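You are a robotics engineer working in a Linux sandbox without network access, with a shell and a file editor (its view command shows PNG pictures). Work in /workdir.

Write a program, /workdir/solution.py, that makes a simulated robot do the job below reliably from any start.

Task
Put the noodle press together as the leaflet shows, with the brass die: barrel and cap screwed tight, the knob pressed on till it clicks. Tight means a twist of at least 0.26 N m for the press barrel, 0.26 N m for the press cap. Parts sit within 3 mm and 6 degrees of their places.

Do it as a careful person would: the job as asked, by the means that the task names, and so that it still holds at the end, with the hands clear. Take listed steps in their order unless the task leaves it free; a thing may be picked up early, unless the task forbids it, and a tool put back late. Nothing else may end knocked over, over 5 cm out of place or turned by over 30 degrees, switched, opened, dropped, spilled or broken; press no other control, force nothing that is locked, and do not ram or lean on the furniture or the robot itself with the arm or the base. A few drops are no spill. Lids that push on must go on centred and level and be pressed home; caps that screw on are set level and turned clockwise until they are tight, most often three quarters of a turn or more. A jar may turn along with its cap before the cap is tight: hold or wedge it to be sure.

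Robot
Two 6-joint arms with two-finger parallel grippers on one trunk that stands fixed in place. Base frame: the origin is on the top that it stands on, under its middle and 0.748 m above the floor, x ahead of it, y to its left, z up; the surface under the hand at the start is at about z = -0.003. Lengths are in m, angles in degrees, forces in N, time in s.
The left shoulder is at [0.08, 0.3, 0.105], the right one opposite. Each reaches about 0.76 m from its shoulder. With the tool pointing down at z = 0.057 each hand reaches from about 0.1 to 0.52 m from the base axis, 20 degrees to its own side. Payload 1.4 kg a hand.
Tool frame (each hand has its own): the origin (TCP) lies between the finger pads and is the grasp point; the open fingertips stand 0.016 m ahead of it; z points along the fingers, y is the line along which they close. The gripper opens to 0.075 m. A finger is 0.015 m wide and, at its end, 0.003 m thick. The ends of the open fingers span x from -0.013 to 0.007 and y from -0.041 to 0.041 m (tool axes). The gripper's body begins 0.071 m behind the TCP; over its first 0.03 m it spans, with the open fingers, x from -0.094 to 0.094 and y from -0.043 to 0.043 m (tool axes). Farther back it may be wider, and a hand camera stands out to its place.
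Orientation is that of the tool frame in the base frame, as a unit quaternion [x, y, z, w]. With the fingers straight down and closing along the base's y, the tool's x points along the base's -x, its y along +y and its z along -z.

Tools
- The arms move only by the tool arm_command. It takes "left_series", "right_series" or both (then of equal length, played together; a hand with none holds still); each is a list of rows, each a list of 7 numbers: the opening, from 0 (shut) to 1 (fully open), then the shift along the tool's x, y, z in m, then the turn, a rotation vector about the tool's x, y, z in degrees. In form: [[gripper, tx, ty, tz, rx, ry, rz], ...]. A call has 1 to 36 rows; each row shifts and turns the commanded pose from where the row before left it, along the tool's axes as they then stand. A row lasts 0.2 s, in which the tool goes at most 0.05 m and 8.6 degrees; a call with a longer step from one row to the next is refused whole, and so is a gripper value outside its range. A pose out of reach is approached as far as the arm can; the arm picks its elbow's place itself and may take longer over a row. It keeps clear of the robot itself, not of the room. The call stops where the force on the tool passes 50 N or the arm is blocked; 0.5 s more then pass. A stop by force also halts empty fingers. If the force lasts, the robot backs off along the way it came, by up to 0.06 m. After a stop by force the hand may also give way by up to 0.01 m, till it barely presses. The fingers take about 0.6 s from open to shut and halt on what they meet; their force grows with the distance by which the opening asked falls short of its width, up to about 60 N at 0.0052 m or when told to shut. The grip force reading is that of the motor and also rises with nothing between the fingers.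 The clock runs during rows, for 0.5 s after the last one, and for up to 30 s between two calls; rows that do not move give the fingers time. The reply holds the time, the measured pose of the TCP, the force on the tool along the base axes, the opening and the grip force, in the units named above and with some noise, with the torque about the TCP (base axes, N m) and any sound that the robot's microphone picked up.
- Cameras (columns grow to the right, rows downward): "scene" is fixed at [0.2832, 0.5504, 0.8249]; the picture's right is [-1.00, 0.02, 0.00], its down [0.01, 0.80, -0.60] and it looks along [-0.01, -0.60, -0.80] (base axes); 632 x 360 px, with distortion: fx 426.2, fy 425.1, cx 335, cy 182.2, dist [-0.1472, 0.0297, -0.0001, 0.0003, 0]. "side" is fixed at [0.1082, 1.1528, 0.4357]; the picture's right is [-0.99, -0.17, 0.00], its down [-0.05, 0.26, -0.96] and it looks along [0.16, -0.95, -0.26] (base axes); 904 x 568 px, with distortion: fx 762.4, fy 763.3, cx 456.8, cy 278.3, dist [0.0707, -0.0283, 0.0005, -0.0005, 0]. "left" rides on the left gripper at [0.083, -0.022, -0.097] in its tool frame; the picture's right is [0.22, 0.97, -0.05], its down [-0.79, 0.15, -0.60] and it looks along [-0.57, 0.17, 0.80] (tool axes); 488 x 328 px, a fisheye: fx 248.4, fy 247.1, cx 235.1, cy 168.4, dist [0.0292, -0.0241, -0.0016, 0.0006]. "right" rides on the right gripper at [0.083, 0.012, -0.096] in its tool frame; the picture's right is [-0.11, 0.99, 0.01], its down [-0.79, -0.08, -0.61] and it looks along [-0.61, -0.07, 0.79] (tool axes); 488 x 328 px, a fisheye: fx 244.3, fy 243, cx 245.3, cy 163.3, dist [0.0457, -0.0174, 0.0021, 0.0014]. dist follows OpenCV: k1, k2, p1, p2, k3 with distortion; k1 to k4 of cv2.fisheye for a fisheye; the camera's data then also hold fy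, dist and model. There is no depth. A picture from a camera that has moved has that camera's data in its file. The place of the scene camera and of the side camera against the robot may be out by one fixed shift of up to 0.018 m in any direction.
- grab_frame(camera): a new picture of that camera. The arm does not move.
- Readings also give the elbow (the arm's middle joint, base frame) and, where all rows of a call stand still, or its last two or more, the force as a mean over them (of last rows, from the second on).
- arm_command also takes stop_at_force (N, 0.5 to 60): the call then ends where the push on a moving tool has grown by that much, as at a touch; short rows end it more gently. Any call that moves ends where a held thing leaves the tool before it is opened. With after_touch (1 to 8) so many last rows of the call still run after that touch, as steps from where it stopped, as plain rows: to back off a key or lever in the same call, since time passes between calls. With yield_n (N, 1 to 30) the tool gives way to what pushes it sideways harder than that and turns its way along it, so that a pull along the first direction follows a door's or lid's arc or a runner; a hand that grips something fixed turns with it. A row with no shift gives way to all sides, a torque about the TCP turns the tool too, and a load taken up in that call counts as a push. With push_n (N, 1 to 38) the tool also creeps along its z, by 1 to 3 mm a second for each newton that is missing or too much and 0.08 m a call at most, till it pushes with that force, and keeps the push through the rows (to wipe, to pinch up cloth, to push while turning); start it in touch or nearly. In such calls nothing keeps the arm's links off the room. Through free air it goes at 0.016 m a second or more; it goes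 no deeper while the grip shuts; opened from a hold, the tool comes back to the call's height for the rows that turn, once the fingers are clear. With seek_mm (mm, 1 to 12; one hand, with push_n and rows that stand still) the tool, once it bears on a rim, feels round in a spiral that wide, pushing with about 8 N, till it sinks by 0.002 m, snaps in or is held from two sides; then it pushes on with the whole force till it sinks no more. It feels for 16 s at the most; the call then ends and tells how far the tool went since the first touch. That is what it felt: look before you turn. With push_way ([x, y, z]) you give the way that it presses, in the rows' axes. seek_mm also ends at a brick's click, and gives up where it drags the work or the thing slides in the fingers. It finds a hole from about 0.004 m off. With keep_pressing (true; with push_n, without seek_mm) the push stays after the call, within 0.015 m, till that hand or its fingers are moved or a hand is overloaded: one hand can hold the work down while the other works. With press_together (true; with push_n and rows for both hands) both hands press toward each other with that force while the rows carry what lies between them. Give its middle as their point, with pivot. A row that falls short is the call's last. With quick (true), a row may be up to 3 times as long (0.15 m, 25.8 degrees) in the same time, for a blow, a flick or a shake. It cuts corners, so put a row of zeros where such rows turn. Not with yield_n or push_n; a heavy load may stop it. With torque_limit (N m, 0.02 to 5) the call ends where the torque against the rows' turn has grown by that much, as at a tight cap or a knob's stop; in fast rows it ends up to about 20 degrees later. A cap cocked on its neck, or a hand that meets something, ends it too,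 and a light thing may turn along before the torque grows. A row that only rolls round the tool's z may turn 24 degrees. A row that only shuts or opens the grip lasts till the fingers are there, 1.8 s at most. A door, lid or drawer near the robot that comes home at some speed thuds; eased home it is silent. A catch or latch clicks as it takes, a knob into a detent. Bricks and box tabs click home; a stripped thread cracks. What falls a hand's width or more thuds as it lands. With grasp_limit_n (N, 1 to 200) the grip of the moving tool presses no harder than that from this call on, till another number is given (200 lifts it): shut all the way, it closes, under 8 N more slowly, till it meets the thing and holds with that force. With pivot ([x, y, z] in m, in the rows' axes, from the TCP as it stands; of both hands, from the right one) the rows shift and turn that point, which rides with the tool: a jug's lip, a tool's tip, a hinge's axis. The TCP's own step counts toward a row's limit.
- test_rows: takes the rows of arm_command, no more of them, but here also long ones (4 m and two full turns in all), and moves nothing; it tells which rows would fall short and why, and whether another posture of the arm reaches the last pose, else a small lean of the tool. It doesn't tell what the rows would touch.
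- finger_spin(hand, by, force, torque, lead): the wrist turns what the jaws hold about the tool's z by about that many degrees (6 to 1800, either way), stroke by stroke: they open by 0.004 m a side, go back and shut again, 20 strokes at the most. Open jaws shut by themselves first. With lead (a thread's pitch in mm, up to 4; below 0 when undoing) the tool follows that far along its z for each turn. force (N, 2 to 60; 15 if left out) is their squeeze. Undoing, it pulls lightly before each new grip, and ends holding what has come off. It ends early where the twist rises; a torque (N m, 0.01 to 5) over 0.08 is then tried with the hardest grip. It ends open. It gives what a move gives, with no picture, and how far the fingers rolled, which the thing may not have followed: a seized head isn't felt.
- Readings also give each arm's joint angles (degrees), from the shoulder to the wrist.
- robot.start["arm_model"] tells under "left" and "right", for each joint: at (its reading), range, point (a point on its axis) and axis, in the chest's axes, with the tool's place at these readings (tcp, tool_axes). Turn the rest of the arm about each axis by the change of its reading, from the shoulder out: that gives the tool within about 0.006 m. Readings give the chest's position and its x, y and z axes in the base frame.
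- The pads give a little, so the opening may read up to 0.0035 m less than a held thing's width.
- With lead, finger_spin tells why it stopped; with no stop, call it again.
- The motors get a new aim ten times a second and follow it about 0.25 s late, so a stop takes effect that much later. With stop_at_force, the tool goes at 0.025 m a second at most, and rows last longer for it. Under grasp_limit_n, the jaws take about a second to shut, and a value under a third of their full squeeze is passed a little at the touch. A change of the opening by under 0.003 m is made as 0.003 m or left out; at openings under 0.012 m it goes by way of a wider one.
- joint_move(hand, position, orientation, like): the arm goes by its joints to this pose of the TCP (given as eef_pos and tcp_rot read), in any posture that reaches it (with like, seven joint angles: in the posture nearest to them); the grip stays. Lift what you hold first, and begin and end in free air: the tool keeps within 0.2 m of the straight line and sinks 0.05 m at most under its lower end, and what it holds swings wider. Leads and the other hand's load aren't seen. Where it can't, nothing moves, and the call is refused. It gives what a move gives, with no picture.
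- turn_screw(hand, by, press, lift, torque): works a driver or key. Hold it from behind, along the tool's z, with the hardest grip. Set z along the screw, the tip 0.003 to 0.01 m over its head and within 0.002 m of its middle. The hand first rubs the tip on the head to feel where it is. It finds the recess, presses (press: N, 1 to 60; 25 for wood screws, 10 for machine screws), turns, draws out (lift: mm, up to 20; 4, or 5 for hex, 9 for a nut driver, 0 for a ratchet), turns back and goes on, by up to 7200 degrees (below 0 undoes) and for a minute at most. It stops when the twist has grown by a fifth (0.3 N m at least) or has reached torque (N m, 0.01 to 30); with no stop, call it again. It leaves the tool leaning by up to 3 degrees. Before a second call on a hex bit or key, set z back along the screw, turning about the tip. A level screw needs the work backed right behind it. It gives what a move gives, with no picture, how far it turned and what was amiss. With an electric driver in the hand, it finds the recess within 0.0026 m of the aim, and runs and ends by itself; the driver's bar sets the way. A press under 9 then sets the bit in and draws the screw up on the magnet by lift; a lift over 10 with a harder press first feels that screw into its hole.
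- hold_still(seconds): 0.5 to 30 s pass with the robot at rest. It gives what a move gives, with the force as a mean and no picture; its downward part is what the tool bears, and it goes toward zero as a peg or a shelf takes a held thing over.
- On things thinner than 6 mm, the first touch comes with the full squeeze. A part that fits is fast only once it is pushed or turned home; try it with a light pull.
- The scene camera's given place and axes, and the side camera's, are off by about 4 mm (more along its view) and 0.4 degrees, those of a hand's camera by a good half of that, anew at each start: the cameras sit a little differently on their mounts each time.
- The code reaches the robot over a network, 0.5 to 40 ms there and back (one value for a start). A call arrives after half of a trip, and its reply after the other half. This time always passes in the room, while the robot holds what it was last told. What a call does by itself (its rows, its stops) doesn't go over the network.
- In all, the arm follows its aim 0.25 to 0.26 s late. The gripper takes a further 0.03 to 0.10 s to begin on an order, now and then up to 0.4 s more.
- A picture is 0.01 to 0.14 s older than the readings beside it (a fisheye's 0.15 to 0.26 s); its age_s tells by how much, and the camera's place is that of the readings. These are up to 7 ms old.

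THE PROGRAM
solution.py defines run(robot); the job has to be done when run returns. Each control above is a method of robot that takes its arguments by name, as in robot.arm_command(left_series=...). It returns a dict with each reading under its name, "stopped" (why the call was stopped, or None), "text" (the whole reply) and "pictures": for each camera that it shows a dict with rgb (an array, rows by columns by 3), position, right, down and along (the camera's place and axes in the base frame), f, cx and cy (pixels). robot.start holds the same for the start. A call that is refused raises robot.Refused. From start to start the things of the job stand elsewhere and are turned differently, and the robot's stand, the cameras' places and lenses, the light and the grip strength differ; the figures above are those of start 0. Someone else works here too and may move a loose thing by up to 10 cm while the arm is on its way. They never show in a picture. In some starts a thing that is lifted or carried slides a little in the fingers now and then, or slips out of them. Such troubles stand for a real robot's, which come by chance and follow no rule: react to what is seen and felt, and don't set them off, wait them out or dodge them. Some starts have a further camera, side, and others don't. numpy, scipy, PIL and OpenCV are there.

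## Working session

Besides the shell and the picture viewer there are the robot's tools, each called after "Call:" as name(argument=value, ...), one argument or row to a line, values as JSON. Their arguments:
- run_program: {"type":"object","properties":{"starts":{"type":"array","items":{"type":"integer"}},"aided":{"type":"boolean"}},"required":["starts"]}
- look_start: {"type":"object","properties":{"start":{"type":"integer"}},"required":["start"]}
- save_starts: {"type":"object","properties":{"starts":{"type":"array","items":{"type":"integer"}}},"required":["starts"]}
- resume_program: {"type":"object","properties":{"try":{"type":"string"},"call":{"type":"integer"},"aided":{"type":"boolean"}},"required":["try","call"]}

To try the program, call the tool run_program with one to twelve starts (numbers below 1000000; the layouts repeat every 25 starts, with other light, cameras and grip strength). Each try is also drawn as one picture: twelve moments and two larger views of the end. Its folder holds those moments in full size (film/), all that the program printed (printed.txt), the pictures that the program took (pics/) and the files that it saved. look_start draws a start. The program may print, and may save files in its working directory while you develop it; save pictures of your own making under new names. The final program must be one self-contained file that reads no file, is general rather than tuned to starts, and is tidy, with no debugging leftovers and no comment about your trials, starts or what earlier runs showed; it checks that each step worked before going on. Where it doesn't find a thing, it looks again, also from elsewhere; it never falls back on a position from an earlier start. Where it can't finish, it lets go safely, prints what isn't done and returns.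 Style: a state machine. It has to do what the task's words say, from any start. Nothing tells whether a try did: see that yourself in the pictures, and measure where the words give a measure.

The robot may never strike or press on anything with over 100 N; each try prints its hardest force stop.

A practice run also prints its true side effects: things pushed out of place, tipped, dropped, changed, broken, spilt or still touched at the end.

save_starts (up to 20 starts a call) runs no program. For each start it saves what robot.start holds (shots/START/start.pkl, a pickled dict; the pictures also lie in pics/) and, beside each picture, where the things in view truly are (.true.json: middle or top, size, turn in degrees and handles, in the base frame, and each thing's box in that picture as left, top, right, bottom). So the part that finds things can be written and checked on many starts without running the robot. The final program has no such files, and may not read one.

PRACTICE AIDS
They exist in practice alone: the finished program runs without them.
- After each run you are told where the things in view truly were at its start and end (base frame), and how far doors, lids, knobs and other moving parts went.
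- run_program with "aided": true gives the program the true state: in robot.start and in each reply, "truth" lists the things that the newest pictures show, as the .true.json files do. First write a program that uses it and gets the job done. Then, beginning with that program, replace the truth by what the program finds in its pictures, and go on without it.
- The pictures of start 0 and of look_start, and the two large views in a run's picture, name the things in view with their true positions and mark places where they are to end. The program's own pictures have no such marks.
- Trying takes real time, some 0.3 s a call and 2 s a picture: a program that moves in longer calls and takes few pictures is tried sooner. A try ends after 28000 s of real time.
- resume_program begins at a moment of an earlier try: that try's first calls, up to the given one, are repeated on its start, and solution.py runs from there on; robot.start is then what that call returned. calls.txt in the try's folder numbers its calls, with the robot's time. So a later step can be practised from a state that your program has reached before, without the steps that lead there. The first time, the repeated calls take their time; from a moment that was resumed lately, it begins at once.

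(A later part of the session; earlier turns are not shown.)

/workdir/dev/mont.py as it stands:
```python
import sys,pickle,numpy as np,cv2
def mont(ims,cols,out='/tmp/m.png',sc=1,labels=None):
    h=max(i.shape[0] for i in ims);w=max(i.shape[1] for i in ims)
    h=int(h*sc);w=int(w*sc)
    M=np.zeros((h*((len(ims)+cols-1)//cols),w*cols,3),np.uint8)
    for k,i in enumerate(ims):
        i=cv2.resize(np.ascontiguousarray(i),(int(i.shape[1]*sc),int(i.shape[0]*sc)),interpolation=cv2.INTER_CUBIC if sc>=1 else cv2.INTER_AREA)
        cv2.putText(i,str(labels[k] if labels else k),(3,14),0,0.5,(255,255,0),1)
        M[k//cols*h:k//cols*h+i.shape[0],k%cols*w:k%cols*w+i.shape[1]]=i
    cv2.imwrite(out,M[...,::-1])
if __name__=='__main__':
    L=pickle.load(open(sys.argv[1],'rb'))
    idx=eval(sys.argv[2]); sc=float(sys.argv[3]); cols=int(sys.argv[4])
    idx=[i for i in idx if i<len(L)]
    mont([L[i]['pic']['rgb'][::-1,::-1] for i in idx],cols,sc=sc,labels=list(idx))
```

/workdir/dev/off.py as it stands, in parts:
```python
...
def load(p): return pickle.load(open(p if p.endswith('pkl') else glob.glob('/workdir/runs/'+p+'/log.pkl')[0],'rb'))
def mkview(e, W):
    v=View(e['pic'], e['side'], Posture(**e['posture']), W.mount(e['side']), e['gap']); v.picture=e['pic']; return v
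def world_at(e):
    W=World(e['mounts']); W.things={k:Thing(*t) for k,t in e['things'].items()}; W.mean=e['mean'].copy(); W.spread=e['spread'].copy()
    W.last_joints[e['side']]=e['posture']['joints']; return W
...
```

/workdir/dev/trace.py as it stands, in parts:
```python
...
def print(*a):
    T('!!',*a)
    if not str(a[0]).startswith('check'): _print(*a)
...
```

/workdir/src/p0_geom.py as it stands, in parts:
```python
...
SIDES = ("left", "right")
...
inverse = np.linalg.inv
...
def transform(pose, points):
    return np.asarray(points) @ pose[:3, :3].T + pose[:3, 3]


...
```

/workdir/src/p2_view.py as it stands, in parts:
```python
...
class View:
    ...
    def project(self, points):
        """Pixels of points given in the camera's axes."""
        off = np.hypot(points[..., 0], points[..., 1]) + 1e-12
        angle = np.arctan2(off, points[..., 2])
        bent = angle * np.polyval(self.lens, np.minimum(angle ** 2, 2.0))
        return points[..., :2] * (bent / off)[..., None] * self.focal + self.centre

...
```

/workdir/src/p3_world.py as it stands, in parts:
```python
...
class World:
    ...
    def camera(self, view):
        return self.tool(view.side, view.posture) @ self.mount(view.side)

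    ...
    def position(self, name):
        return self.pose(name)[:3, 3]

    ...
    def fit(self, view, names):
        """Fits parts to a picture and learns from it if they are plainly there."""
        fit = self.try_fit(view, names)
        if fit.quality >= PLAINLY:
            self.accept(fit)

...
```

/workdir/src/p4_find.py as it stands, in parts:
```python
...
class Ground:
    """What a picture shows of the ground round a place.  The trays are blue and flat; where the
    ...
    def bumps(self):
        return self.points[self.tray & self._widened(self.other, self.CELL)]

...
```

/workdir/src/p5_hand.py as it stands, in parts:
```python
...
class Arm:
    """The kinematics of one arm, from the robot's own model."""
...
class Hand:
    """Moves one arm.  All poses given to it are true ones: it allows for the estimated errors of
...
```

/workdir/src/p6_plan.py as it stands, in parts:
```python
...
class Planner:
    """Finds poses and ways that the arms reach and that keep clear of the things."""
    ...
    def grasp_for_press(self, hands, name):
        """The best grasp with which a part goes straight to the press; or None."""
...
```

```bash
cd /workdir && ls runs/017_start5; for s in 5 8 15 16; do tail -1 runs/017_start$s/trace.txt; done; cut -c1-200 runs/017_start16/trace.txt | head -50; grep -n "cap" runs/017_start5/trace.txt | cut -c1-200 | head -50; cat dev/t7.py; cat dev/off.py
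```

```text
calls.txt
film
film.png
log.pkl
pics
printed.txt
solution.py
trace.txt
maxrss 279
maxrss 279
maxrss 288
maxrss 277
== SURVEY ['die'] left call 0 t 0.0 
   find stand True 14 last pic 13 [397.8  52.9   3.4]
   find barrel True 14 last pic 13 [428.6 315.6   7.5]
   find piston True 14 last pic 13 [ 382.3 -170.7    7.3]
   find cap True 14 last pic 13 [ 249.8 -145.6    7.4]
   find knob True 14 last pic 13 [ 202.5 -293.3    7.2]
   find die True 14 last pic 13 [303.7 344.2   7.3]
== PLAN ['die'] right call 31 t 38.4 
   pic14 die 0.82/1.0/55 0.81/1.0/55 [ 0.   0.5 -0.1  0.   0.   0. ] at [303.7 344.7   7.2] ([0.311, 0.341], [0.004, 0.012], 103.0, 0) 
   pic14 barrel 0.87/0.8/89 0.88/0.8/90 [0.5 0.6 0.2 0.  0.  0. ] at [428.5 317.3   7.4] ([0.435, 0.311], [0.004, 0.099], 74.0, 0) 
== TAKE ['die'] left call 34 t 63.3 left hold 2 swing 15 lean 12 cost 0.5 r 0.25
   pic15 die 0.86/1.0/88 0.87/1.0/89 [ 0.6  0.2 -0.2  0.  -0.   0. ] at [304.3 344.6   7.3] ([0.311, 0.341], [0.004, 0.012], 103.0, 0) 
   pic16 die 0.84/1.0/92 0.85/1.0/93 [-0.1  0.3  0.2  0.  -0.  -0. ] at [304.2 344.8   7.5] ([0.311, 0.341], [0.004, 0.012], 103.0, 0) 
   pic17 die 0.84/1.0/97 0.83/1.0/99 [ 0.2 -0.  -0.1 -0.  -0.  -0. ] at [304.4 344.8   7.5] ([0.311, 0.341], [0.004, 0.012], 103.0, 0) 
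   lower False [-91.1 283.5   3.6  -0.   -0. ] miss [ 0.6 -0.4  0.6 -0.2 -0.2  0.1] [-2.8  0.1  0.7]
   gap 43.6 size 1.026
   STOP stopped in row 5 (left hand): the held thing left the tool; the commanded pose is now the measured one at [0.3  0.34 0.05]
!! TAKE: the die has slipped out of the fingers
== SEARCH ['die'] left call 60 t 92.1 
   find die True 3 last pic 20 [313.2 345.7   4.3]
== PLAN ['die'] left call 66 t 100.5 
   pic21 die 0.81/1.0/54 0.81/1.0/54 [ 0.   0.3 -0.2  0.  -0.   0. ] at [313.3 346.1   4. ] ([0.318, 0.342], [0.004, 0.012], 104.0, 0) 
   pic21 barrel 0.87/0.7/87 0.87/0.7/87 [ 0.3 -0.1  0.   0.   0.   0. ] at [429.2 317.2   7.6] ([0.435, 0.311], [0.004, 0.099], 74.0, 0) 
!! PLAN: no hand gets at the die
== PLAN ['die'] left call 68 t 103.9 
   pic22 die 0.79/1.0/54 0.79/1.0/54 [ 0.1 -0.1 -0.3  0.  -0.   0. ] at [313.6 345.7   4. ] ([0.318, 0.342], [0.004, 0.012], 104.0, 0) 
   pic22 barrel 0.90/0.8/95 0.91/0.8/95 [ 0.3 -0.1  0.1  0.   0.   0. ] at [429.5 317.1   7.7] ([0.435, 0.311], [0.004, 0.099], 74.0, 0) 
!! PLAN: no hand gets at the die
== PLAN ['die'] left call 70 t 106.5 
   pic23 die 0.81/1.0/54 0.80/1.0/53 [ 0.   0.3 -0.3  0.  -0.   0. ] at [313.6 345.9   3.9] ([0.318, 0.342], [0.004, 0.012], 104.0, 0) 
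   pic23 barrel 0.85/0.9/93 0.84/0.9/93 [0.2 0.5 0.1 0.  0.  0. ] at [429.7 317.6   7.7] ([0.435, 0.311], [0.004, 0.099], 74.0, 0) 
!! PLAN: no hand gets at the die
== PLAN ['die'] left call 72 t 109.1 
   pic24 die 0.83/1.0/56 0.83/1.0/56 [ 0.  -0.2 -0.1  0.  -0.   0. ] at [313.7 345.6   3.9] ([0.318, 0.342], [0.004, 0.012], 104.0, 0) 
   pic24 barrel 0.86/0.8/93 0.87/0.8/93 [ 0.3 -0.4  0.   0.   0.   0. ] at [430.  317.2   7.8] ([0.435, 0.311], [0.004, 0.099], 74.0, 0) 
!! PLAN: no hand gets at the die
== PLAN ['die'] left call 74 t 111.7 
   pic25 die 0.80/1.0/54 0.80/1.0/55 [-0.1  0.9 -0.   0.  -0.  -0. ] at [313.7 346.4   3.9] ([0.318, 0.342], [0.004, 0.012], 104.0, 0) 
!! PLAN: no hand gets at the die
== PLAN ['die'] left call 76 t 114.2 
   pic26 die 0.86/1.0/58 0.86/1.0/58 [ 0.2 -0.1 -0.1  0.  -0.  -0. ] at [313.9 346.3   3.8] ([0.318, 0.342], [0.004, 0.012], 104.0, 0) 
!! PLAN: no hand gets at the die
== PLAN ['die'] left call 78 t 116.4 
   pic27 die 0.85/1.0/56 0.85/1.0/57 [-0.1 -0.3 -0.   0.  -0.  -0. ] at [313.8 345.9   3.8] ([0.318, 0.342], [0.004, 0.012], 104.0, 0) 
!! PLAN: no hand gets at the die
== PLAN ['die'] left call 80 t 118.7 
   pic28 die 0.84/1.0/56 0.84/1.0/56 [ 0.1 -0.1 -0.1  0.  -0.   0. ] at [313.9 345.8   3.7] ([0.318, 0.342], [0.004, 0.012], 104.0, 0) 
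!! PLAN: no hand gets at the die
== PLAN ['die'] left call 82 t 121.0 
   pic29 die 0.78/1.0/52 0.79/1.0/52 [-0.1  0.1 -0.1  0.  -0.   0. ] at [313.8 346.    3.6] ([0.318, 0.342], [0.004, 0.012], 104.0, 0) 
5:   find cap True 14 last pic 13 [ 201.  -158.8    5.2]
189:== PLAN ['cap'] right call 461 t 555.4 
190:   pic56 cap 0.76/1.0/74 0.76/1.0/74 [ 0.2  0.8 -0.   0.   0.  -0. ] at [ 201.3 -159.5    3.7] ([0.202, -0.157], [0.001, 0.021], 67.0, 0) 
192:== TAKE ['cap'] left call 464 t 568.9 left hold 2 swing 60 lean 30 cost 3.0 r 0.48
193:   pic57 cap 0.82/0.8/63 0.83/0.8/63 [-0.1  0.1 -0.5 -0.  -0.   0. ] at [ 201.2 -159.7    3.2] ([0.202, -0.157], [0.001, 0.021], 67.0, 0) 
195:   pic58 cap 0.72/0.7/49 0.73/0.7/50 [-0.  -0.  -0.2  0.  -0.  -0. ] at [ 200.5 -160.     2.4] ([0.202, -0.157], [0.001, 0.021], 67.0, 0) 
197:   pic59 cap 0.86/0.9/108 0.85/0.9/111 [-0.3  0.1 -0.  -0.   0.  -0. ] at [ 200.2 -160.     2.5] ([0.202, -0.157], [0.001, 0.021], 67.0, 0) 
199:!! TAKE: the fingers meet something beside the cap
200:== PLAN ['cap'] left call 482 t 590.1 
201:   pic60 cap 0.80/1.0/74 0.80/1.0/76 [-0.7 -1.2  0.1  0.   0.  -0. ] at [ 199.5 -161.2    2.6] ([0.201, -0.161], [0.001, 0.021], 66.0, 0) 
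203:== TAKE ['cap'] left call 484 t 595.2 left hold 2 swing -75 lean 30 cost 4.8 r 0.48
204:   pic61 cap 0.71/1.0/98 0.70/1.0/98 [-0.2 -0.1  0.1  0.   0.  -0. ] at [ 199.  -162.3    2.6] ([0.201, -0.161], [0.001, 0.021], 66.0, 0) 
206:   pic62 cap 0.77/1.0/105 0.76/1.0/105 [-0.1 -0.1 -0.  -0.   0.  -0. ] at [ 199.  -162.4    2.4] ([0.201, -0.161], [0.001, 0.021], 66.0, 0) 
208:   pic63 cap 0.93/1.0/113 0.93/1.0/117 [ 0.4  0.  -0.5 -0.   0.  -0. ] at [ 199.4 -162.2    1.9] ([0.201, -0.161], [0.001, 0.021], 66.0, 0) 
212:   pic64 cap 0.93/0.8/110 0.94/0.8/112 [-2.  -1.2 -1.1 -0.3  0.2 -0.1] at [ 199.4 -163.3   23.3] ([0.202, -0.161], [0.022, 0.042], 66.0, 0) 
213:== CARRY ['cap'] left call 505 t 616.4 
214:   pic65 cap 0.85/0.8/101 0.84/0.8/102 [ 0.2 -0.2 -0.3 -0.   0.2  0. ] at [365.  140.8 205.3] ([0.364, 0.142], [0.203, 0.223], -178.0, 0) 
216:   pic66 cap 0.82/0.8/103 0.84/0.8/104 [ 0.1 -0.1 -0.1 -0.1 -0.   0.1] at [425.9 104.5 208.3] ([0.425, 0.107], [0.207, 0.227], 163.0, 1) 
218:   pic67 cap 0.82/0.8/76 0.89/0.8/109 [-0.7 -0.1  0.6 -1.1 -1.7  0.1] at [422.5 103.  208.8] ([0.423, 0.106], [0.206, 0.229], -157.0, 3) 
220:== INSERT ['cap'] left call 512 t 632.4 
221:   pic68 cap 0.42/0.8/36 0.87/0.8/100 [  3.1  -2.2  -0.1 -10.5 -14.   -0.9] at [415.2  83.8 226.8] ([0.414, 0.09], [0.215, 0.258], -179.0, 18) 
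224:== CARRY ['cap'] left call 518 t 638.4 
225:   pic69 cap 0.90/0.8/107 0.90/0.8/108 [ 0.  -0.  -0.  -0.1 -0.1 -0. ] at [362.6 117.6 243. ] ([0.36, 0.121], [0.23, 0.273], -179.0, 18) 
227:== INSERT ['cap'] left call 520 t 641.5 
229:== CARRY ['cap'] left call 520 t 641.5 
230:   pic70 cap 0.88/0.8/104 0.88/0.8/104 [-0.  -0.   0.  -0.1  0.  -0.1] at [360.9 118.2 240.9] ([0.359, 0.123], [0.229, 0.271], -179.0, 18) 
232:== INSERT ['cap'] left call 522 t 643.4 
234:== CARRY ['cap'] left call 522 t 643.4 
235:   pic71 cap 0.89/0.8/104 0.89/0.8/104 [ 0. -0. -0. -0. -0.  0.] at [361.5 118.2 240.9] ([0.36, 0.122], [0.229, 0.271], -179.0, 18) 
237:== INSERT ['cap'] left call 524 t 645.2 
239:== CARRY ['cap'] left call 524 t 645.2 
240:   pic72 cap 0.90/0.8/105 0.90/0.8/105 [ 0. -0. -0. -0.  0. -0.] at [361.2 118.6 240.9] ([0.36, 0.123], [0.229, 0.271], -179.0, 18) 
242:== INSERT ['cap'] left call 526 t 647.1 
244:== CARRY ['cap'] left call 526 t 647.1 
245:   pic73 cap 0.89/0.8/106 0.89/0.8/105 [-0. -0.  0. -0. -0.  0.] at [361.9 118.8 241.3] ([0.36, 0.123], [0.23, 0.271], -179.0, 18) 
247:== INSERT ['cap'] left call 528 t 649.0 
249:== CARRY ['cap'] left call 528 t 649.0 
250:   pic74 cap 0.88/0.8/106 0.88/0.8/106 [ 0. -0. -0.  0. -0. -0.] at [361.7 120.  240.1] ([0.36, 0.124], [0.229, 0.27], -179.0, 17) 
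252:== INSERT ['cap'] left call 530 t 650.9 
254:== CARRY ['cap'] left call 530 t 650.9 
255:   pic75 cap 0.90/0.8/106 0.90/0.8/106 [ 0. -0. -0.  0.  0. -0.] at [361.1 118.9 240.5] ([0.359, 0.123], [0.229, 0.27], -179.0, 17) 
257:== INSERT ['cap'] left call 532 t 652.8 
259:== CARRY ['cap'] left call 532 t 652.8 
260:   pic76 cap 0.90/0.8/106 0.89/0.8/106 [ 0. -0. -0.  0.  0. -0.] at [361.4 119.5 240.4] ([0.359, 0.123], [0.229, 0.27], -179.0, 17) 
262:== INSERT ['cap'] left call 534 t 654.6 
264:== SET_DOWN ['cap'] left call 534 t 654.6 
265:   pic77 cap 0.84/0.8/99 0.84/0.8/101 [ 0.   0.   0.1 -0.  -0.  -0. ] at [ 193.9 -177.8   67. ] ([0.197, -0.176], [0.066, 0.088], 63.0, 2) 
278:== FINISH ['cap'] left call 557 t 685.5 
279:!! Not done: cap, knob.
from off import *
ims=[];lab=[]
for r,i,n in [('016_start15',3,'cap'),('016_start8',16,'die'),('016_start8',17,'die'),('015_start6',61,'cap'),('015_start7',16,'die'),('016_start9',18,'die'),('016_start16',11,'cap'),('016_start5',11,'cap'),('016_start14',4,'die')]:
    L=load(r); j=max(14,next(k for k in range(i,len(L)) if n in L[k]['things'])); W=world_at(L[j]); v=mkview(L[i],W); W.begin(v)
    for k in W.carried_by('table'): W.fit(v,[k])
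    t=time.time(); G=Ground(W,v,W.position(n)); t=time.time()-t
    im=np.ascontiguousarray(np.asarray(v.picture['rgb'],np.uint8))
    pr=lambda P: v.project(transform(inverse(W.camera(v)),np.reshape(P,(-1,3))))
    for p in pr(G.bare_spots(.045)): cv2.circle(im,tuple(p.round().astype(int).tolist()),0,(0,255,0),-1)
    for p in pr(G.bumps()): cv2.circle(im,tuple(p.round().astype(int).tolist()),1,(255,0,0),-1)
    ims.append(im[::-1,::-1]); lab.append(f'{r} {t:.2f}')
mont(ims,3,labels=lab)
st=pickle.load(open('/workdir/shots/0/start.pkl','rb')); print(st['arm_model']['left']['range'])
"""offline harness: execs the src parts"""
import glob, pickle, time, sys
exec(compile(''.join(open(f).read() for f in sorted(glob.glob('/workdir/src/p*.py'))), 'src', 'exec'))
from mont import mont
np.set_printoptions(suppress=True, precision=2, linewidth=170)
def load(p): return pickle.load(open(p if p.endswith('pkl') else glob.glob('/workdir/runs/'+p+'/log.pkl')[0],'rb'))
def mkview(e, W):
    v=View(e['pic'], e['side'], Posture(**e['posture']), W.mount(e['side']), e['gap']); v.picture=e['pic']; return v
def world_at(e):
    W=World(e['mounts']); W.things={k:Thing(*t) for k,t in e['things'].items()}; W.mean=e['mean'].copy(); W.spread=e['spread'].copy()
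    W.last_joints[e['side']]=e['posture']['joints']; return W
def draw(W, v, names=None, sc=2, crop=False, flip=True, pad=25):
    im=cv2.resize(np.asarray(v.picture['rgb'],np.uint8),None,fx=sc,fy=sc,interpolation=cv2.INTER_CUBIC)
    allp=[]
    for n in (names if names is not None else list(W.things)):
        if n!='fingers' and (n not in W.things or W.things[n].carrier not in('table','stand',v.side)): continue
        o=W.outline(v,[n]); allp.append(o.pixels)
        for p,ou in zip(o.pixels,o.outer):
            cv2.circle(im,tuple(((p+.5)*sc*16-8).round().astype(int).tolist()),12,(0,255,0) if ou else (255,0,255),-1,cv2.LINE_AA,4)
    if crop and allp and len(np.vstack(allp)):
        P=np.vstack(allp); a=np.maximum(0,(P.min(0)-pad)*sc).astype(int); b=((P.max(0)+pad)*sc).astype(int); im=im[a[1]:b[1],a[0]:b[0]]
    return im[::-1,::-1] if flip else im
TN={'stand':'press stand','die':'brass die','barrel':'press barrel','piston':'press piston','cap':'press cap','knob':'wooden knob','star':'star die'}
def truths(L):
    T={}
    for e in L:
        for t in e['truth'] or []:
            for k,n in TN.items():
                if t['name']==n: T[k]=t
    return T
def foot(t): return np.r_[t['centre'][:2],t['foot_top_z'][0]]
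```

```bash
cd /workdir && sed -n 189,224p runs/017_start5/trace.txt | cut -c1-220; sed -n 462,512p runs/017_start5/calls.txt | cut -c1-200; cat dev/show.py
```

```text
== PLAN ['cap'] right call 461 t 555.4 
   pic56 cap 0.76/1.0/74 0.76/1.0/74 [ 0.2  0.8 -0.   0.   0.  -0. ] at [ 201.3 -159.5    3.7] ([0.202, -0.157], [0.001, 0.021], 67.0, 0) 
   pic56 knob 0.90/1.0/50 0.91/1.0/50 [ 0.1 -0.1 -0.1  0.   0.  -0. ] at [ 302.3 -301.2    3.4] ([0.303, -0.297], [0.001, 0.038], 46.0, 0) 
== TAKE ['cap'] left call 464 t 568.9 left hold 2 swing 60 lean 30 cost 3.0 r 0.48
   pic57 cap 0.82/0.8/63 0.83/0.8/63 [-0.1  0.1 -0.5 -0.  -0.   0. ] at [ 201.2 -159.7    3.2] ([0.202, -0.157], [0.001, 0.021], 67.0, 0) 
   pic57 knob 0.85/1.0/41 0.85/1.0/49 [ 0.3  0.8 -0.4 -0.   0.  -0. ] at [ 302.5 -300.3    2.5] ([0.303, -0.297], [0.001, 0.038], 46.0, 0) 
   pic58 cap 0.72/0.7/49 0.73/0.7/50 [-0.  -0.  -0.2  0.  -0.  -0. ] at [ 200.5 -160.     2.4] ([0.202, -0.157], [0.001, 0.021], 67.0, 0) 
   pic58 knob 0.88/1.0/40 0.88/1.0/49 [-3.3 -1.5  0.1  0.   0.  -0. ] at [ 299.2 -301.7    2.5] ([0.303, -0.297], [0.001, 0.038], 46.0, 0) 
   pic59 cap 0.86/0.9/108 0.85/0.9/111 [-0.3  0.1 -0.  -0.   0.  -0. ] at [ 200.2 -160.     2.5] ([0.202, -0.157], [0.001, 0.021], 67.0, 0) 
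   lower True [-219.4 -254.1    4.     0.     0. ] miss [-2.4 16.2 -9.7  0.8  0.6  0.8] [ 0.2 -6.3  7.3]
!! TAKE: the fingers meet something beside the cap
== PLAN ['cap'] left call 482 t 590.1 
   pic60 cap 0.80/1.0/74 0.80/1.0/76 [-0.7 -1.2  0.1  0.   0.  -0. ] at [ 199.5 -161.2    2.6] ([0.201, -0.161], [0.001, 0.021], 66.0, 0) 
   pic60 knob 0.87/1.0/46 0.86/1.0/48 [ 1.5  1.1 -0.2  0.   0.  -0. ] at [ 300.2 -300.     2.2] ([0.303, -0.297], [0.001, 0.038], 46.0, 0) 
== TAKE ['cap'] left call 484 t 595.2 left hold 2 swing -75 lean 30 cost 4.8 r 0.48
   pic61 cap 0.71/1.0/98 0.70/1.0/98 [-0.2 -0.1  0.1  0.   0.  -0. ] at [ 199.  -162.3    2.6] ([0.201, -0.161], [0.001, 0.021], 66.0, 0) 
   pic61 knob 0.86/0.8/47 0.86/0.9/50 [-0.   0.8 -0.1 -0.   0.  -0. ] at [ 300.  -299.3    2.3] ([0.303, -0.297], [0.001, 0.038], 46.0, 0) 
   pic62 cap 0.77/1.0/105 0.76/1.0/105 [-0.1 -0.1 -0.  -0.   0.  -0. ] at [ 199.  -162.4    2.4] ([0.201, -0.161], [0.001, 0.021], 66.0, 0) 
   pic62 knob 0.88/1.0/62 0.88/1.0/63 [-0.2  0.8  0.1 -0.   0.   0. ] at [ 299.9 -298.6    2.3] ([0.303, -0.297], [0.001, 0.038], 46.0, 0) 
   pic63 cap 0.93/1.0/113 0.93/1.0/117 [ 0.4  0.  -0.5 -0.   0.  -0. ] at [ 199.4 -162.2    1.9] ([0.201, -0.161], [0.001, 0.021], 66.0, 0) 
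   pic63 knob 0.92/1.0/62 0.93/1.0/68 [ 0.1  0.9  0.3 -0.  -0.   0. ] at [ 300.3 -297.7    2.1] ([0.303, -0.297], [0.001, 0.038], 46.0, 0) 
   lower False [-220.2 -256.7    3.7    0.     0. ] miss [-0.2  0.4 -0.4 -0.3  0.2 -0. ] [ 2.9 -4.5  1.1]
   gap 53.6 size 0.970
   pic64 cap 0.93/0.8/110 0.94/0.8/112 [-2.  -1.2 -1.1 -0.3  0.2 -0.1] at [ 199.4 -163.3   23.3] ([0.202, -0.161], [0.022, 0.042], 66.0, 0) 
== CARRY ['cap'] left call 505 t 616.4 
   pic65 cap 0.85/0.8/101 0.84/0.8/102 [ 0.2 -0.2 -0.3 -0.   0.2  0. ] at [365.  140.8 205.3] ([0.364, 0.142], [0.203, 0.223], -178.0, 0) 
   pic65 stand 0.81/0.4/101 0.81/0.4/102 [ 0.5 -1.6  0.   0.  -0.  -0.5] at [413.2  85.3  -1.4] ([0.413, 0.087], [-0.003, 0.091], 84.0, 0) 
   pic66 cap 0.82/0.8/103 0.84/0.8/104 [ 0.1 -0.1 -0.1 -0.1 -0.   0.1] at [425.9 104.5 208.3] ([0.425, 0.107], [0.207, 0.227], 163.0, 1) 
   pic66 stand 0.79/0.2/100 0.79/0.2/100 [-0.8 -0.3 -0.3 -0.  -0.  -0. ] at [412.3  85.   -1.6] ([0.413, 0.087], [-0.003, 0.091], 84.0, 0) 
   pic67 cap 0.82/0.8/76 0.89/0.8/109 [-0.7 -0.1  0.6 -1.1 -1.7  0.1] at [422.5 103.  208.8] ([0.423, 0.106], [0.206, 0.229], -157.0, 3) 
   pic67 stand 0.72/0.2/94 0.73/0.2/95 [-0.3 -0.2 -0.3 -0.  -0.   0.1] at [412.   84.8  -1.9] ([0.413, 0.087], [-0.003, 0.091], 84.0, 0) 
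== INSERT ['cap'] left call 512 t 632.4 
   pic68 cap 0.42/0.8/36 0.87/0.8/100 [  3.1  -2.2  -0.1 -10.5 -14.   -0.9] at [415.2  83.8 226.8] ([0.414, 0.09], [0.215, 0.258], -179.0, 18) 
   pic68 stand 0.84/0.3/103 0.85/0.3/109 [-0.3 -0.4 -0.1  0.  -0.   0. ] at [411.7  84.3  -2. ] ([0.413, 0.087], [-0.003, 0.091], 84.0, 0) 
!! INSERT: the left hand cannot reach its goal
== CARRY ['cap'] left call 518 t 638.4 
462 561.2 s arm_command
463 568.9 s arm_command
464 568.9 s grab_frame
465 572.7 s arm_command
466 572.7 s grab_frame
467 574.4 s arm_command
468 574.4 s grab_frame
469 575.9 s arm_command
470 577.9 s arm_command
471 579.0 s arm_command
472 579.7 s arm_command
473 580.5 s arm_command
474 581.2 s arm_command
475 581.2 s grab_frame
476 582.0 s arm_command
477 582.8 s arm_command
478 583.5 s arm_command
479 584.8 s arm_command
480 585.9 s arm_command
481 588.3 s arm_command
482 590.1 s arm_command
483 595.2 s arm_command
484 595.2 s grab_frame
485 600.1 s arm_command
486 600.1 s grab_frame
487 602.1 s arm_command
488 602.1 s grab_frame
489 603.6 s arm_command
490 605.3 s arm_command
491 606.0 s arm_command
492 606.7 s arm_command
493 607.4 s arm_command
494 608.2 s arm_command
495 608.2 s grab_frame
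496 609.1 s arm_command
497 609.8 s arm_command
498 610.5 s arm_command
499 611.2 s arm_command
500 612.0 s arm_command
501 612.7 s arm_command
502 613.4 s arm_command
503 614.9 s arm_command
504 616.4 s arm_command
505 616.4 s grab_frame
506 624.4 s arm_command
507 626.5 s arm_command
508 626.5 s grab_frame
509 629.0 s arm_command
510 629.0 s grab_frame
511 632.4 s arm_command
512 632.4 s grab_frame
from off import *
# show.py RUN idx cols scale [raw]
L=load(sys.argv[1]); idx=[i for i in eval(sys.argv[2]) if i<len(L)]; cols=int(sys.argv[3]); sc=float(sys.argv[4]); mode=sys.argv[5] if len(sys.argv)>5 else ''
ims=[];lab=[]
for i in idx:
    e=L[i]; W=world_at(e); v=mkview(e,W)
    if 'after' in e: W.mean=e['after']; W.things={k:Thing(*t) for k,t in e.get('things_after',e['things']).items()}
    for names in ([[]] if 'r' in mode else [[],None] if 'b' in mode else [None]):
        im=draw(W,v,names,sc=sc,flip=False)
        if 'c' in mode:
            c=v.project(transform(inverse(W.mount(e['side'])),np.array([0,0,.015]))); w=100 if 'C' not in mode else 70
            x0=int(max(0,c[0]-w)*sc); y0=int(max(0,c[1]-w)*sc); im=im[y0:y0+int(2*w*sc),x0:x0+int(2*w*sc)]
        ims.append(im[::-1,::-1]); lab.append(i)
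mont(ims,cols,labels=lab)
```

```bash
cd /workdir/dev && python3 show.py 017_start5 "[56,57,59,60,61,63]" 3 1 && ls /tmp/m.png
```

```text
/tmp/m.png
```

View /tmp/m.png

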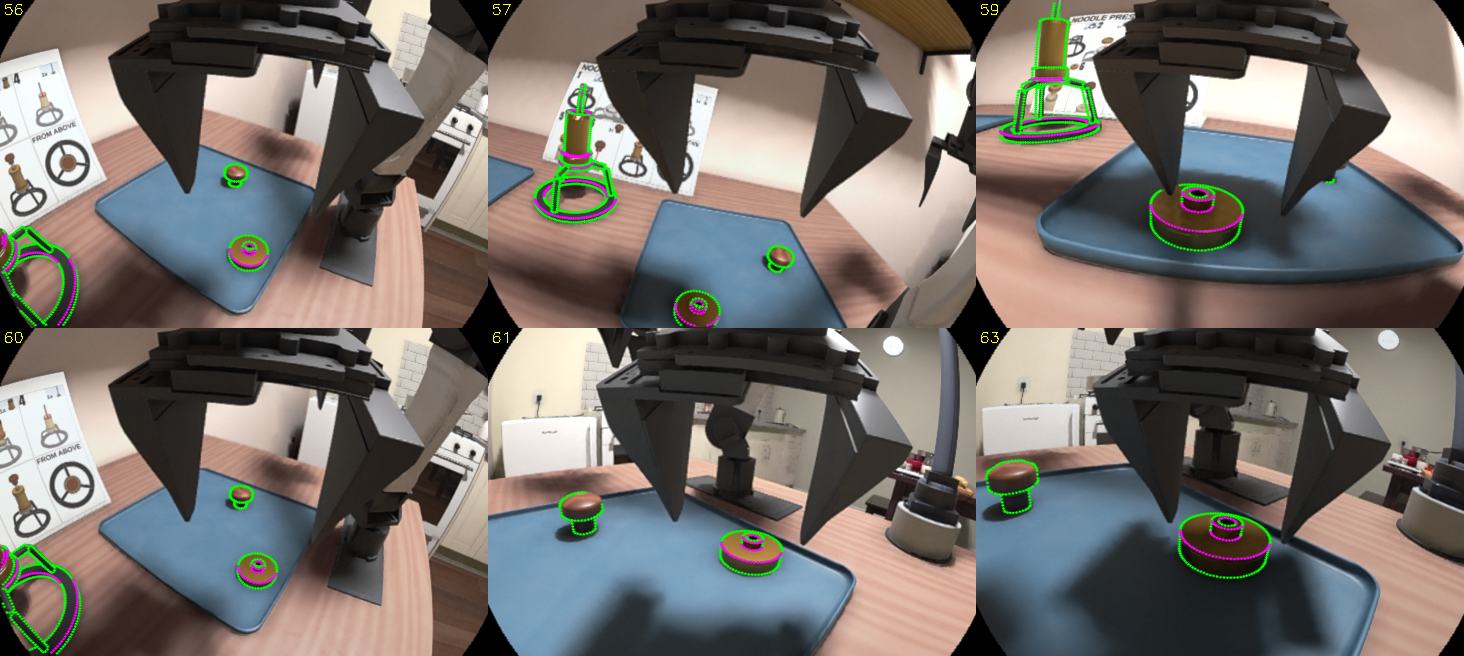

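View /workdir/runs/017_start5/film.png

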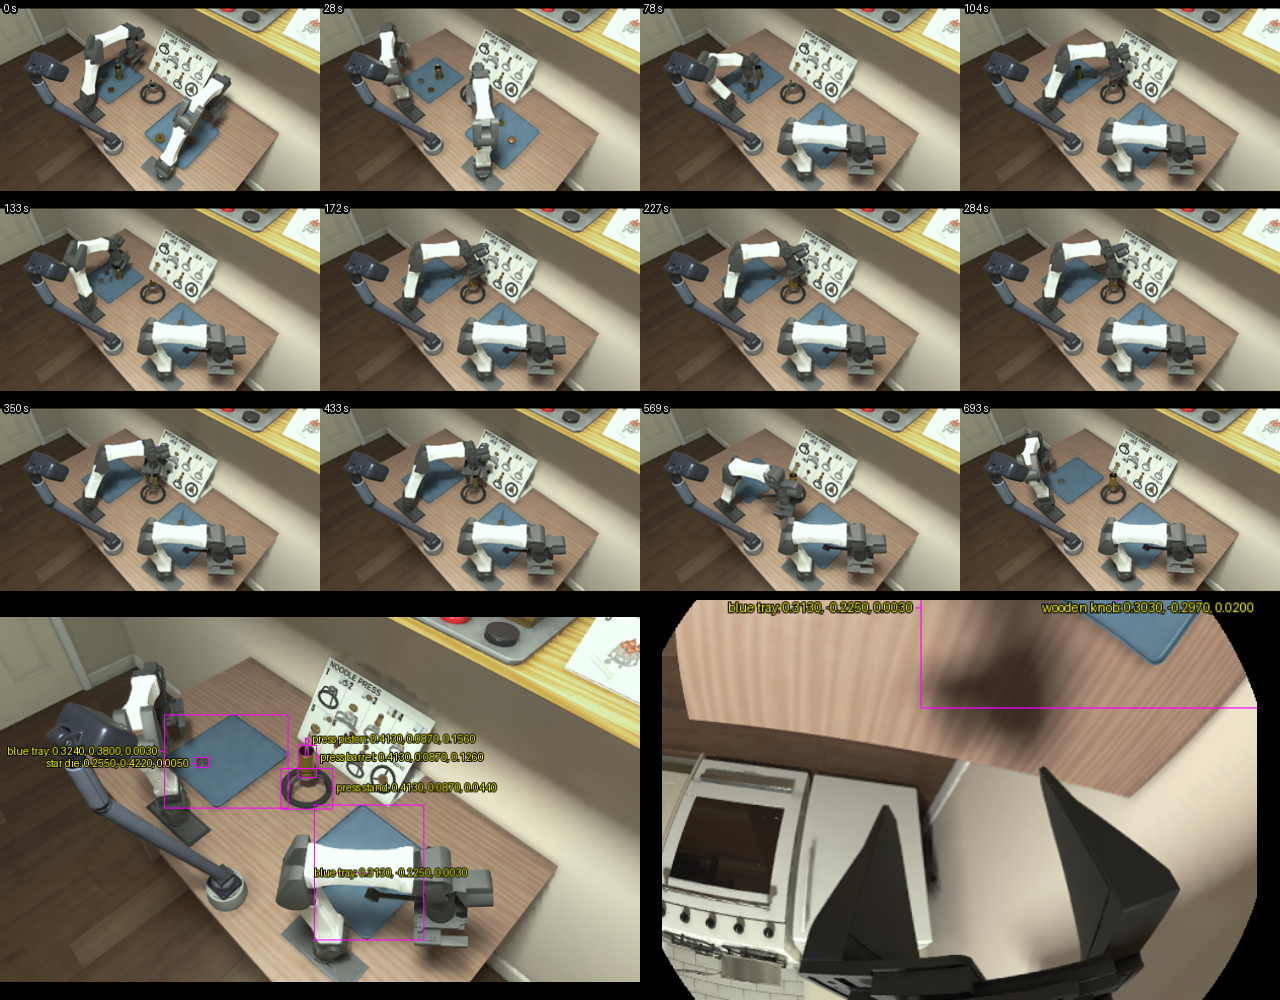

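```bash
cd /workdir && cat > solution.py <<'E'
def run(robot):
    print(robot.start['text']); print([k for k in robot.start])
    r=robot.arm_command(left_series=[[0.85,0,0,0,0,0,0]]*3); print(r['text'])
    r=robot.test_rows(left_series=[[0.85,0,0.01,0,0,0,0],[0.85,0,-0.02,0,0,0,0],[0.85,0,-0.02,0,0,0,0],[0.85,0.03,0,-0.03,0,0,0]]); print(r['text'])
E
```

```text
(no output)
```

Call:
resume_program(
  try="017_start5",
  call=481,
)

```text
start 5: the program ran to its end; ended at 589 s after 2 calls; force stops 0; side effects: none; picture: runs/018_start5/film.png
truly, at the start (base frame, m): press stand middle [0.411, 0.09, 0.044], turned 85.0 degrees; brass die middle [0.25, 0.311, 0.005], turned -169.0 degrees; press piston middle [0.36, -0.181, 0.064], turned -137.0 degrees; press barrel middle [0.367, 0.359, 0.046], turned 6.0 degrees; press cap middle [0.202, -0.157, 0.011], turned 67.0 degrees; wooden knob middle [0.303, -0.297, 0.02], turned 46.0 degrees; blue tray middle [0.313, -0.225, 0.003], turned -93.0 degrees; blue tray middle [0.324, 0.38, 0.003], turned -91.0 degrees; star die middle [0.255, 0.422, 0.005], turned 179.0 degrees; noodle press leaflet middle [0.637, 0.05, 0.13], turned -94.0 degrees
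truly, at the end (base frame, m): press stand middle [0.413, 0.087, 0.044], turned 84.0 degrees; brass die middle [0.413, 0.088, 0.09], turned 125.0 degrees; press piston middle [0.414, 0.088, 0.156], turned -111.0 degrees; press barrel middle [0.413, 0.087, 0.126], turned -62.0 degrees; press cap middle [0.201, -0.161, 0.011], turned 66.0 degrees; wooden knob middle [0.303, -0.297, 0.02], turned 46.0 degrees; blue tray middle [0.313, -0.225, 0.003], turned -93.0 degrees
time_s: 588.3
left_eef_pos: [0.1377, -0.1756, 0.0712]
left_tcp_rot: [0.135, 0.959, -0.05, 0.244]
left_force: [0.9, -8.3, 1.4]
left_moment: [-0.01, 0.05, -0.08]
left_finger_gap: 0.0655
left_grip_force: 0.1
left_joint angles: [85.1, 40.6, 0.0, 62.2, 64.4, 116.1, 66.1]
left_elbow: [0.0761, 0.109, 0.3058]
right_eef_pos: [0.1845, -0.4581, 0.2069]
right_tcp_rot: [0.473, 0.867, -0.046, 0.149]
right_force: [0.3, -0.1, 1.8]
right_moment: [0.01, 0.08, -0.09]
right_finger_gap: 0.075
right_grip_force: 0.0
right_joint angles: [-54.7, -18.6, 0.0, 100.6, 80.3, 87.2, 2.9]
right_elbow: [0.0231, -0.2481, 0.3551]
left joints allow a turn about the tool's z of: [10.0, -50.0]
chest position: [0.0001, -0.0002, 0.1051]
chest axes: [[1.0, 0.0, 0.0], [0.0, 1.0, 0.0], [0.0, 0.0, 1.0]]
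['stopped', 'text', 'time_s', 'left_eef_pos', 'left_tcp_rot', 'left_force', 'left_moment', 'left_finger_gap', 'left_grip_force', 'left_joint angles', 'left_elbow', 'right_eef_pos', 'right_tcp_rot', 'right_force', 'right_moment', 'right_finger_gap', 'right_grip_force', 'right_joint angles', 'right_elbow', "left joints allow a turn about the tool's z of", 'chest position', 'chest axes', 'pictures', 'arm_model']
time_s: 589.5
left_eef_pos: [0.1383, -0.1733, 0.0712]
left_tcp_rot: [0.132, 0.959, -0.049, 0.244]
left_force: [-0.4, -7.4, 0.9]
left_mean force: [0.48, -8.2, 0.89]
left_moment: [0.0, 0.05, -0.04]
left_finger_gap: 0.0625
left_grip_force: 0.2
left_joint angles: [85.0, 40.2, 0.0, 62.8, 64.3, 116.2, 66.4]
left_elbow: [0.076, 0.1101, 0.3069]
right_eef_pos: [0.1845, -0.4581, 0.2069]
right_tcp_rot: [0.473, 0.867, -0.046, 0.149]
right_force: [0.0, -1.0, 2.4]
right_mean force: [0.41, 0.43, 2.03]
right_moment: [0.02, 0.07, -0.09]
right_finger_gap: 0.075
right_grip_force: 0.1
right_joint angles: [-54.7, -18.6, 0.0, 100.6, 80.3, 87.2, 2.9]
right_elbow: [0.0231, -0.2481, 0.3551]
left joints allow a turn about the tool's z of: [10.0, -50.0]
chest position: [0.0001, -0.0002, 0.1051]
chest axes: [[1.0, 0.0, 0.0], [0.0, 1.0, 0.0], [0.0, 0.0, 1.0]]
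left hand would fall short: row 3, 4 (row 3: the arm would meet the other arm; short by 0.021 m and 0.0 degrees; no clear posture reaches the last pose from here; it does with the tool turned by [-13.0, 3.0, -7.0] degrees about the base axes)
```

```bash
cd /workdir && cat > solution.py <<'E'
def show(r):
    print([l for l in r['text'].split('\n') if not l.startswith(('right','chest','left_m','left_f','left_g','left_el'))], r['stopped'], [k for k in r if not k.startswith(('left_','right_','chest'))])
def run(robot):
    z=[0.85,0,0,0,0,0,0]
    show(robot.arm_command(left_series=[z]*3))
    show(robot.arm_command(left_series=[[0.85,0,-0.02,0,0,0,0]]*3+[z]))
    show(robot.arm_command(left_series=[[0.85,0,0.02,0,0,0,0]]*3+[z]))
    show(robot.arm_command(left_series=[[0.85,0,-0.02,0,0,0,0]]*6+[[0.85,0,0.02,0,0,0,0]]*6+[z]))
    show(robot.arm_command(left_series=[[0.85,0,-0.02,0,0,0,0]]*2+[z]))
    for i in range(8): show(robot.arm_command(left_series=[[0.85,0,-0.003,0,0,0,0]]+[z]))
    show(robot.arm_command(left_series=[[0.85,0,0.02,0,0,0,0]]*2+[z]))
    r=robot.test_rows(left_series=[[0.85,0,0.01,0,0,0,0]]); print(r)
E
```

```text
(no output)
```

Call:
resume_program(
  try="017_start5",
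  call=481,
)

```text
start 5: the program ran to its end; ended at 601 s after 15 calls; force stops 0; side effects: none; picture: runs/019_start5/film.png
truly, at the start (base frame, m): press stand middle [0.411, 0.09, 0.044], turned 85.0 degrees; brass die middle [0.25, 0.311, 0.005], turned -169.0 degrees; press piston middle [0.36, -0.181, 0.064], turned -137.0 degrees; press barrel middle [0.367, 0.359, 0.046], turned 6.0 degrees; press cap middle [0.202, -0.157, 0.011], turned 67.0 degrees; wooden knob middle [0.303, -0.297, 0.02], turned 46.0 degrees; blue tray middle [0.313, -0.225, 0.003], turned -93.0 degrees; blue tray middle [0.324, 0.38, 0.003], turned -91.0 degrees; star die middle [0.255, 0.422, 0.005], turned 179.0 degrees; noodle press leaflet middle [0.637, 0.05, 0.13], turned -94.0 degrees
truly, at the end (base frame, m): press stand middle [0.413, 0.087, 0.044], turned 84.0 degrees; press piston middle [0.414, 0.088, 0.156], turned -111.0 degrees; press barrel middle [0.413, 0.087, 0.126], turned -62.0 degrees; press cap middle [0.201, -0.161, 0.011], turned 66.0 degrees; wooden knob middle [0.303, -0.297, 0.02], turned 46.0 degrees; blue tray middle [0.313, -0.225, 0.003], turned -93.0 degrees
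s', 'left hand out of reach, approached as far as the arm can', "left joints allow a turn about the tool's z of", 'pictures']
['time_s: 597.7', 'left_eef_pos: [0.1361, -0.1849, 0.0758]', 'left_tcp_rot: [0.131, 0.959, -0.054, 0.245]', 'left_joint angles: [85.4, 42.8, 0.0, 57.3, 66.6, 116.2, 66.8]', 'left hand out of reach, approached as far as the arm can: row 1 (row 1: the arm would meet the other arm; short by 0.003 m and 0.0 degrees)', "left joints allow a turn about the tool's z of: [0.0, -50.0]"] None ['stopped', 'text', 'time_s', 'left hand out of reach, approached as far as the arm can', "left joints allow a turn about the tool's z of", 'pictures']
['time_s: 598.4', 'left_eef_pos: [0.1361, -0.1849, 0.0758]', 'left_tcp_rot: [0.131, 0.959, -0.054, 0.245]', 'left_joint angles: [85.4, 42.8, 0.0, 57.3, 66.6, 116.2, 66.8]', 'left hand out of reach, approached as far as the arm can: row 1 (row 1: the arm would meet the other arm; short by 0.003 m and 0.0 degrees)', "left joints allow a turn about the tool's z of: [0.0, -50.0]"] None ['stopped', 'text', 'time_s', 'left hand out of reach, approached as far as the arm can', "left joints allow a turn about the tool's z of", 'pictures']
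['time_s: 599.3', 'left_eef_pos: [0.1361, -0.1849, 0.0758]', 'left_tcp_rot: [0.131, 0.959, -0.054, 0.245]', 'left_joint angles: [85.4, 42.8, 0.0, 57.3, 66.6, 116.2, 66.8]', "left joints allow a turn about the tool's z of: [0.0, -50.0]"] None ['stopped', 'text', 'time_s', "left joints allow a turn about the tool's z of", 'pictures']
['time_s: 600.0', 'left_eef_pos: [0.1361, -0.1849, 0.0758]', 'left_tcp_rot: [0.131, 0.959, -0.054, 0.245]', 'left_joint angles: [85.4, 42.8, 0.0, 57.3, 66.6, 116.2, 66.8]', 'left hand out of reach, approached as far as the arm can: row 1 (row 1: the arm would meet the other arm; short by 0.003 m and 0.0 degrees)', "left joints allow a turn about the tool's z of: [0.0, -50.0]"] None ['stopped', 'text', 'time_s', 'left hand out of reach, approached as far as the arm can', "left joints allow a turn about the tool's z of", 'pictures']
['time_s: 601.1', 'left_eef_pos: [0.146, -0.1441, 0.0697]', 'left_tcp_rot: [0.124, 0.96, -0.045, 0.245]', 'left_joint angles: [83.8, 33.0, 0.0, 74.8, 59.5, 116.2, 66.0]', "left joints allow a turn about the tool's z of: [40.0, -50.0]"] None ['stopped', 'text', 'time_s', "left joints allow a turn about the tool's z of", 'pictures']
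{'stopped': None, 'text': 'every row is in reach', 'every row is in reach': '', 'pictures': {}}
```

```bash
cd /workdir && cut -c1-420 runs/019_start5/printed.txt | head -8; grep -l "out of reach" runs/*/printed.txt runs/*/calls.txt 2>/dev/null
```

```text
['time_s: 589.5', 'left_eef_pos: [0.1383, -0.1733, 0.0712]', 'left_tcp_rot: [0.132, 0.959, -0.049, 0.244]', 'left_joint angles: [85.0, 40.2, 0.0, 62.8, 64.3, 116.2, 66.4]', "left joints allow a turn about the tool's z of: [10.0, -50.0]"] None ['stopped', 'text', 'time_s', "left joints allow a turn about the tool's z of", 'pictures']
['time_s: 590.2', 'left_eef_pos: [0.135, -0.1846, 0.0755]', 'left_tcp_rot: [0.131, 0.959, -0.057, 0.246]', 'left_joint angles: [85.5, 42.4, 0.0, 58.1, 66.1, 116.2, 66.9]', 'left hand out of reach, approached as far as the arm can: row 1 (row 1: the arm would meet the other arm; short by 0.01 m and 0.0 degrees)', "left joints allow a turn about the tool's z of: [0.0, -50.0]"] None ['stopped', 'text', 'time_s', 'left h
['time_s: 591.5', 'left_eef_pos: [0.1512, -0.1233, 0.0698]', 'left_tcp_rot: [0.125, 0.96, -0.045, 0.247]', 'left_joint angles: [82.8, 28.1, 0.0, 82.3, 56.5, 116.1, 65.0]', "left joints allow a turn about the tool's z of: [190.0, -50.0]"] None ['stopped', 'text', 'time_s', "left joints allow a turn about the tool's z of", 'pictures']
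['time_s: 592.8', 'left_eef_pos: [0.1361, -0.1856, 0.0759]', 'left_tcp_rot: [0.131, 0.959, -0.057, 0.246]', 'left_joint angles: [85.4, 42.7, 0.0, 57.6, 66.3, 116.2, 66.8]', 'left hand out of reach, approached as far as the arm can: row 4 (row 4: the arm would meet the other arm; short by 0.019 m and 0.0 degrees)', "left joints allow a turn about the tool's z of: [0.0, -50.0]"] None ['stopped', 'text', 'time_s', 'left
['time_s: 593.5', 'left_eef_pos: [0.1361, -0.1846, 0.0757]', 'left_tcp_rot: [0.131, 0.959, -0.054, 0.245]', 'left_joint angles: [85.4, 42.7, 0.0, 57.6, 66.5, 116.2, 66.8]', 'left hand out of reach, approached as far as the arm can: row 1 (row 1: the arm would meet the other arm; short by 0.021 m and 0.0 degrees)', "left joints allow a turn about the tool's z of: [0.0, -50.0]"] None ['stopped', 'text', 'time_s', 'left
['time_s: 594.4', 'left_eef_pos: [0.1361, -0.1849, 0.0758]', 'left_tcp_rot: [0.131, 0.959, -0.054, 0.245]', 'left_joint angles: [85.4, 42.8, 0.0, 57.3, 66.6, 116.2, 66.8]', "left joints allow a turn about the tool's z of: [0.0, -50.0]"] None ['stopped', 'text', 'time_s', "left joints allow a turn about the tool's z of", 'pictures']
['time_s: 595.3', 'left_eef_pos: [0.1361, -0.1849, 0.0758]', 'left_tcp_rot: [0.131, 0.959, -0.054, 0.245]', 'left_joint angles: [85.4, 42.8, 0.0, 57.3, 66.6, 116.2, 66.8]', "left joints allow a turn about the tool's z of: [0.0, -50.0]"] None ['stopped', 'text', 'time_s', "left joints allow a turn about the tool's z of", 'pictures']
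['time_s: 596.2', 'left_eef_pos: [0.1361, -0.1849, 0.0758]', 'left_tcp_rot: [0.131, 0.959, -0.054, 0.245]', 'left_joint angles: [85.4, 42.8, 0.0, 57.3, 66.6, 116.2, 66.8]', "left joints allow a turn about the tool's z of: [0.0, -50.0]"] None ['stopped', 'text', 'time_s', "left joints allow a turn about the tool's z of", 'pictures']
runs/019_start5/printed.txt
```

```bash
cd /workdir/dev && cat >> off.py <<'E'
class FakeRobot:
    def __init__(s,start=0): s.start=pickle.load(open(f'/workdir/shots/{start%25}/start.pkl','rb'))
def hands_at(W,start=0):
    r=FakeRobot(start); st=r.start
    return [Hand(r,s,Arm(st['arm_model'][s],np.array(st['chest position'])),W) for s in SIDES]
E
cat > t8.py <<'E'
from off import *
ims=[]
for r,s,i in [('017_start16',16,14),('017_start16',16,21),('017_start8',8,23)]:
    L=load(r); e=L[i]; W=world_at(e); v=mkview(e,W); W.fit(v,['die'])
    G=Ground(W,v,W.position('die')); H=hands_at(W,s); P=Planner(W)
    print(W.position('die'),W.table,W.things.keys(),P.grasp_for_press(H,'die') is not None)
    P.bumps=G.bumps(); print(len(P.bumps),P.grasp_for_press(H,'die') is not None)
    im=np.ascontiguousarray(np.asarray(v.picture['rgb'],np.uint8))
    pr=lambda P: v.project(transform(inverse(W.camera(v)),np.reshape(P,(-1,3))))
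    for p in pr(G.bumps()): cv2.circle(im,tuple(p.round().astype(int).tolist()),1,(255,0,0),-1)
    ims.append(im[::-1,::-1])
mont(ims,3)
E
python3 t8.py
```

```text
[0.3  0.34 0.01] 0.0034221690787696814 dict_keys(['stand', 'barrel', 'piston', 'cap', 'knob', 'die']) True
176 True
[0.31 0.35 0.  ] 0.003729034540123118 dict_keys(['stand', 'barrel', 'piston', 'cap', 'knob', 'die']) True
220 False
[0.36 0.53 0.  ] 0.0003004154179021385 dict_keys(['stand', 'barrel', 'piston', 'cap', 'knob', 'die']) True
198 False
```

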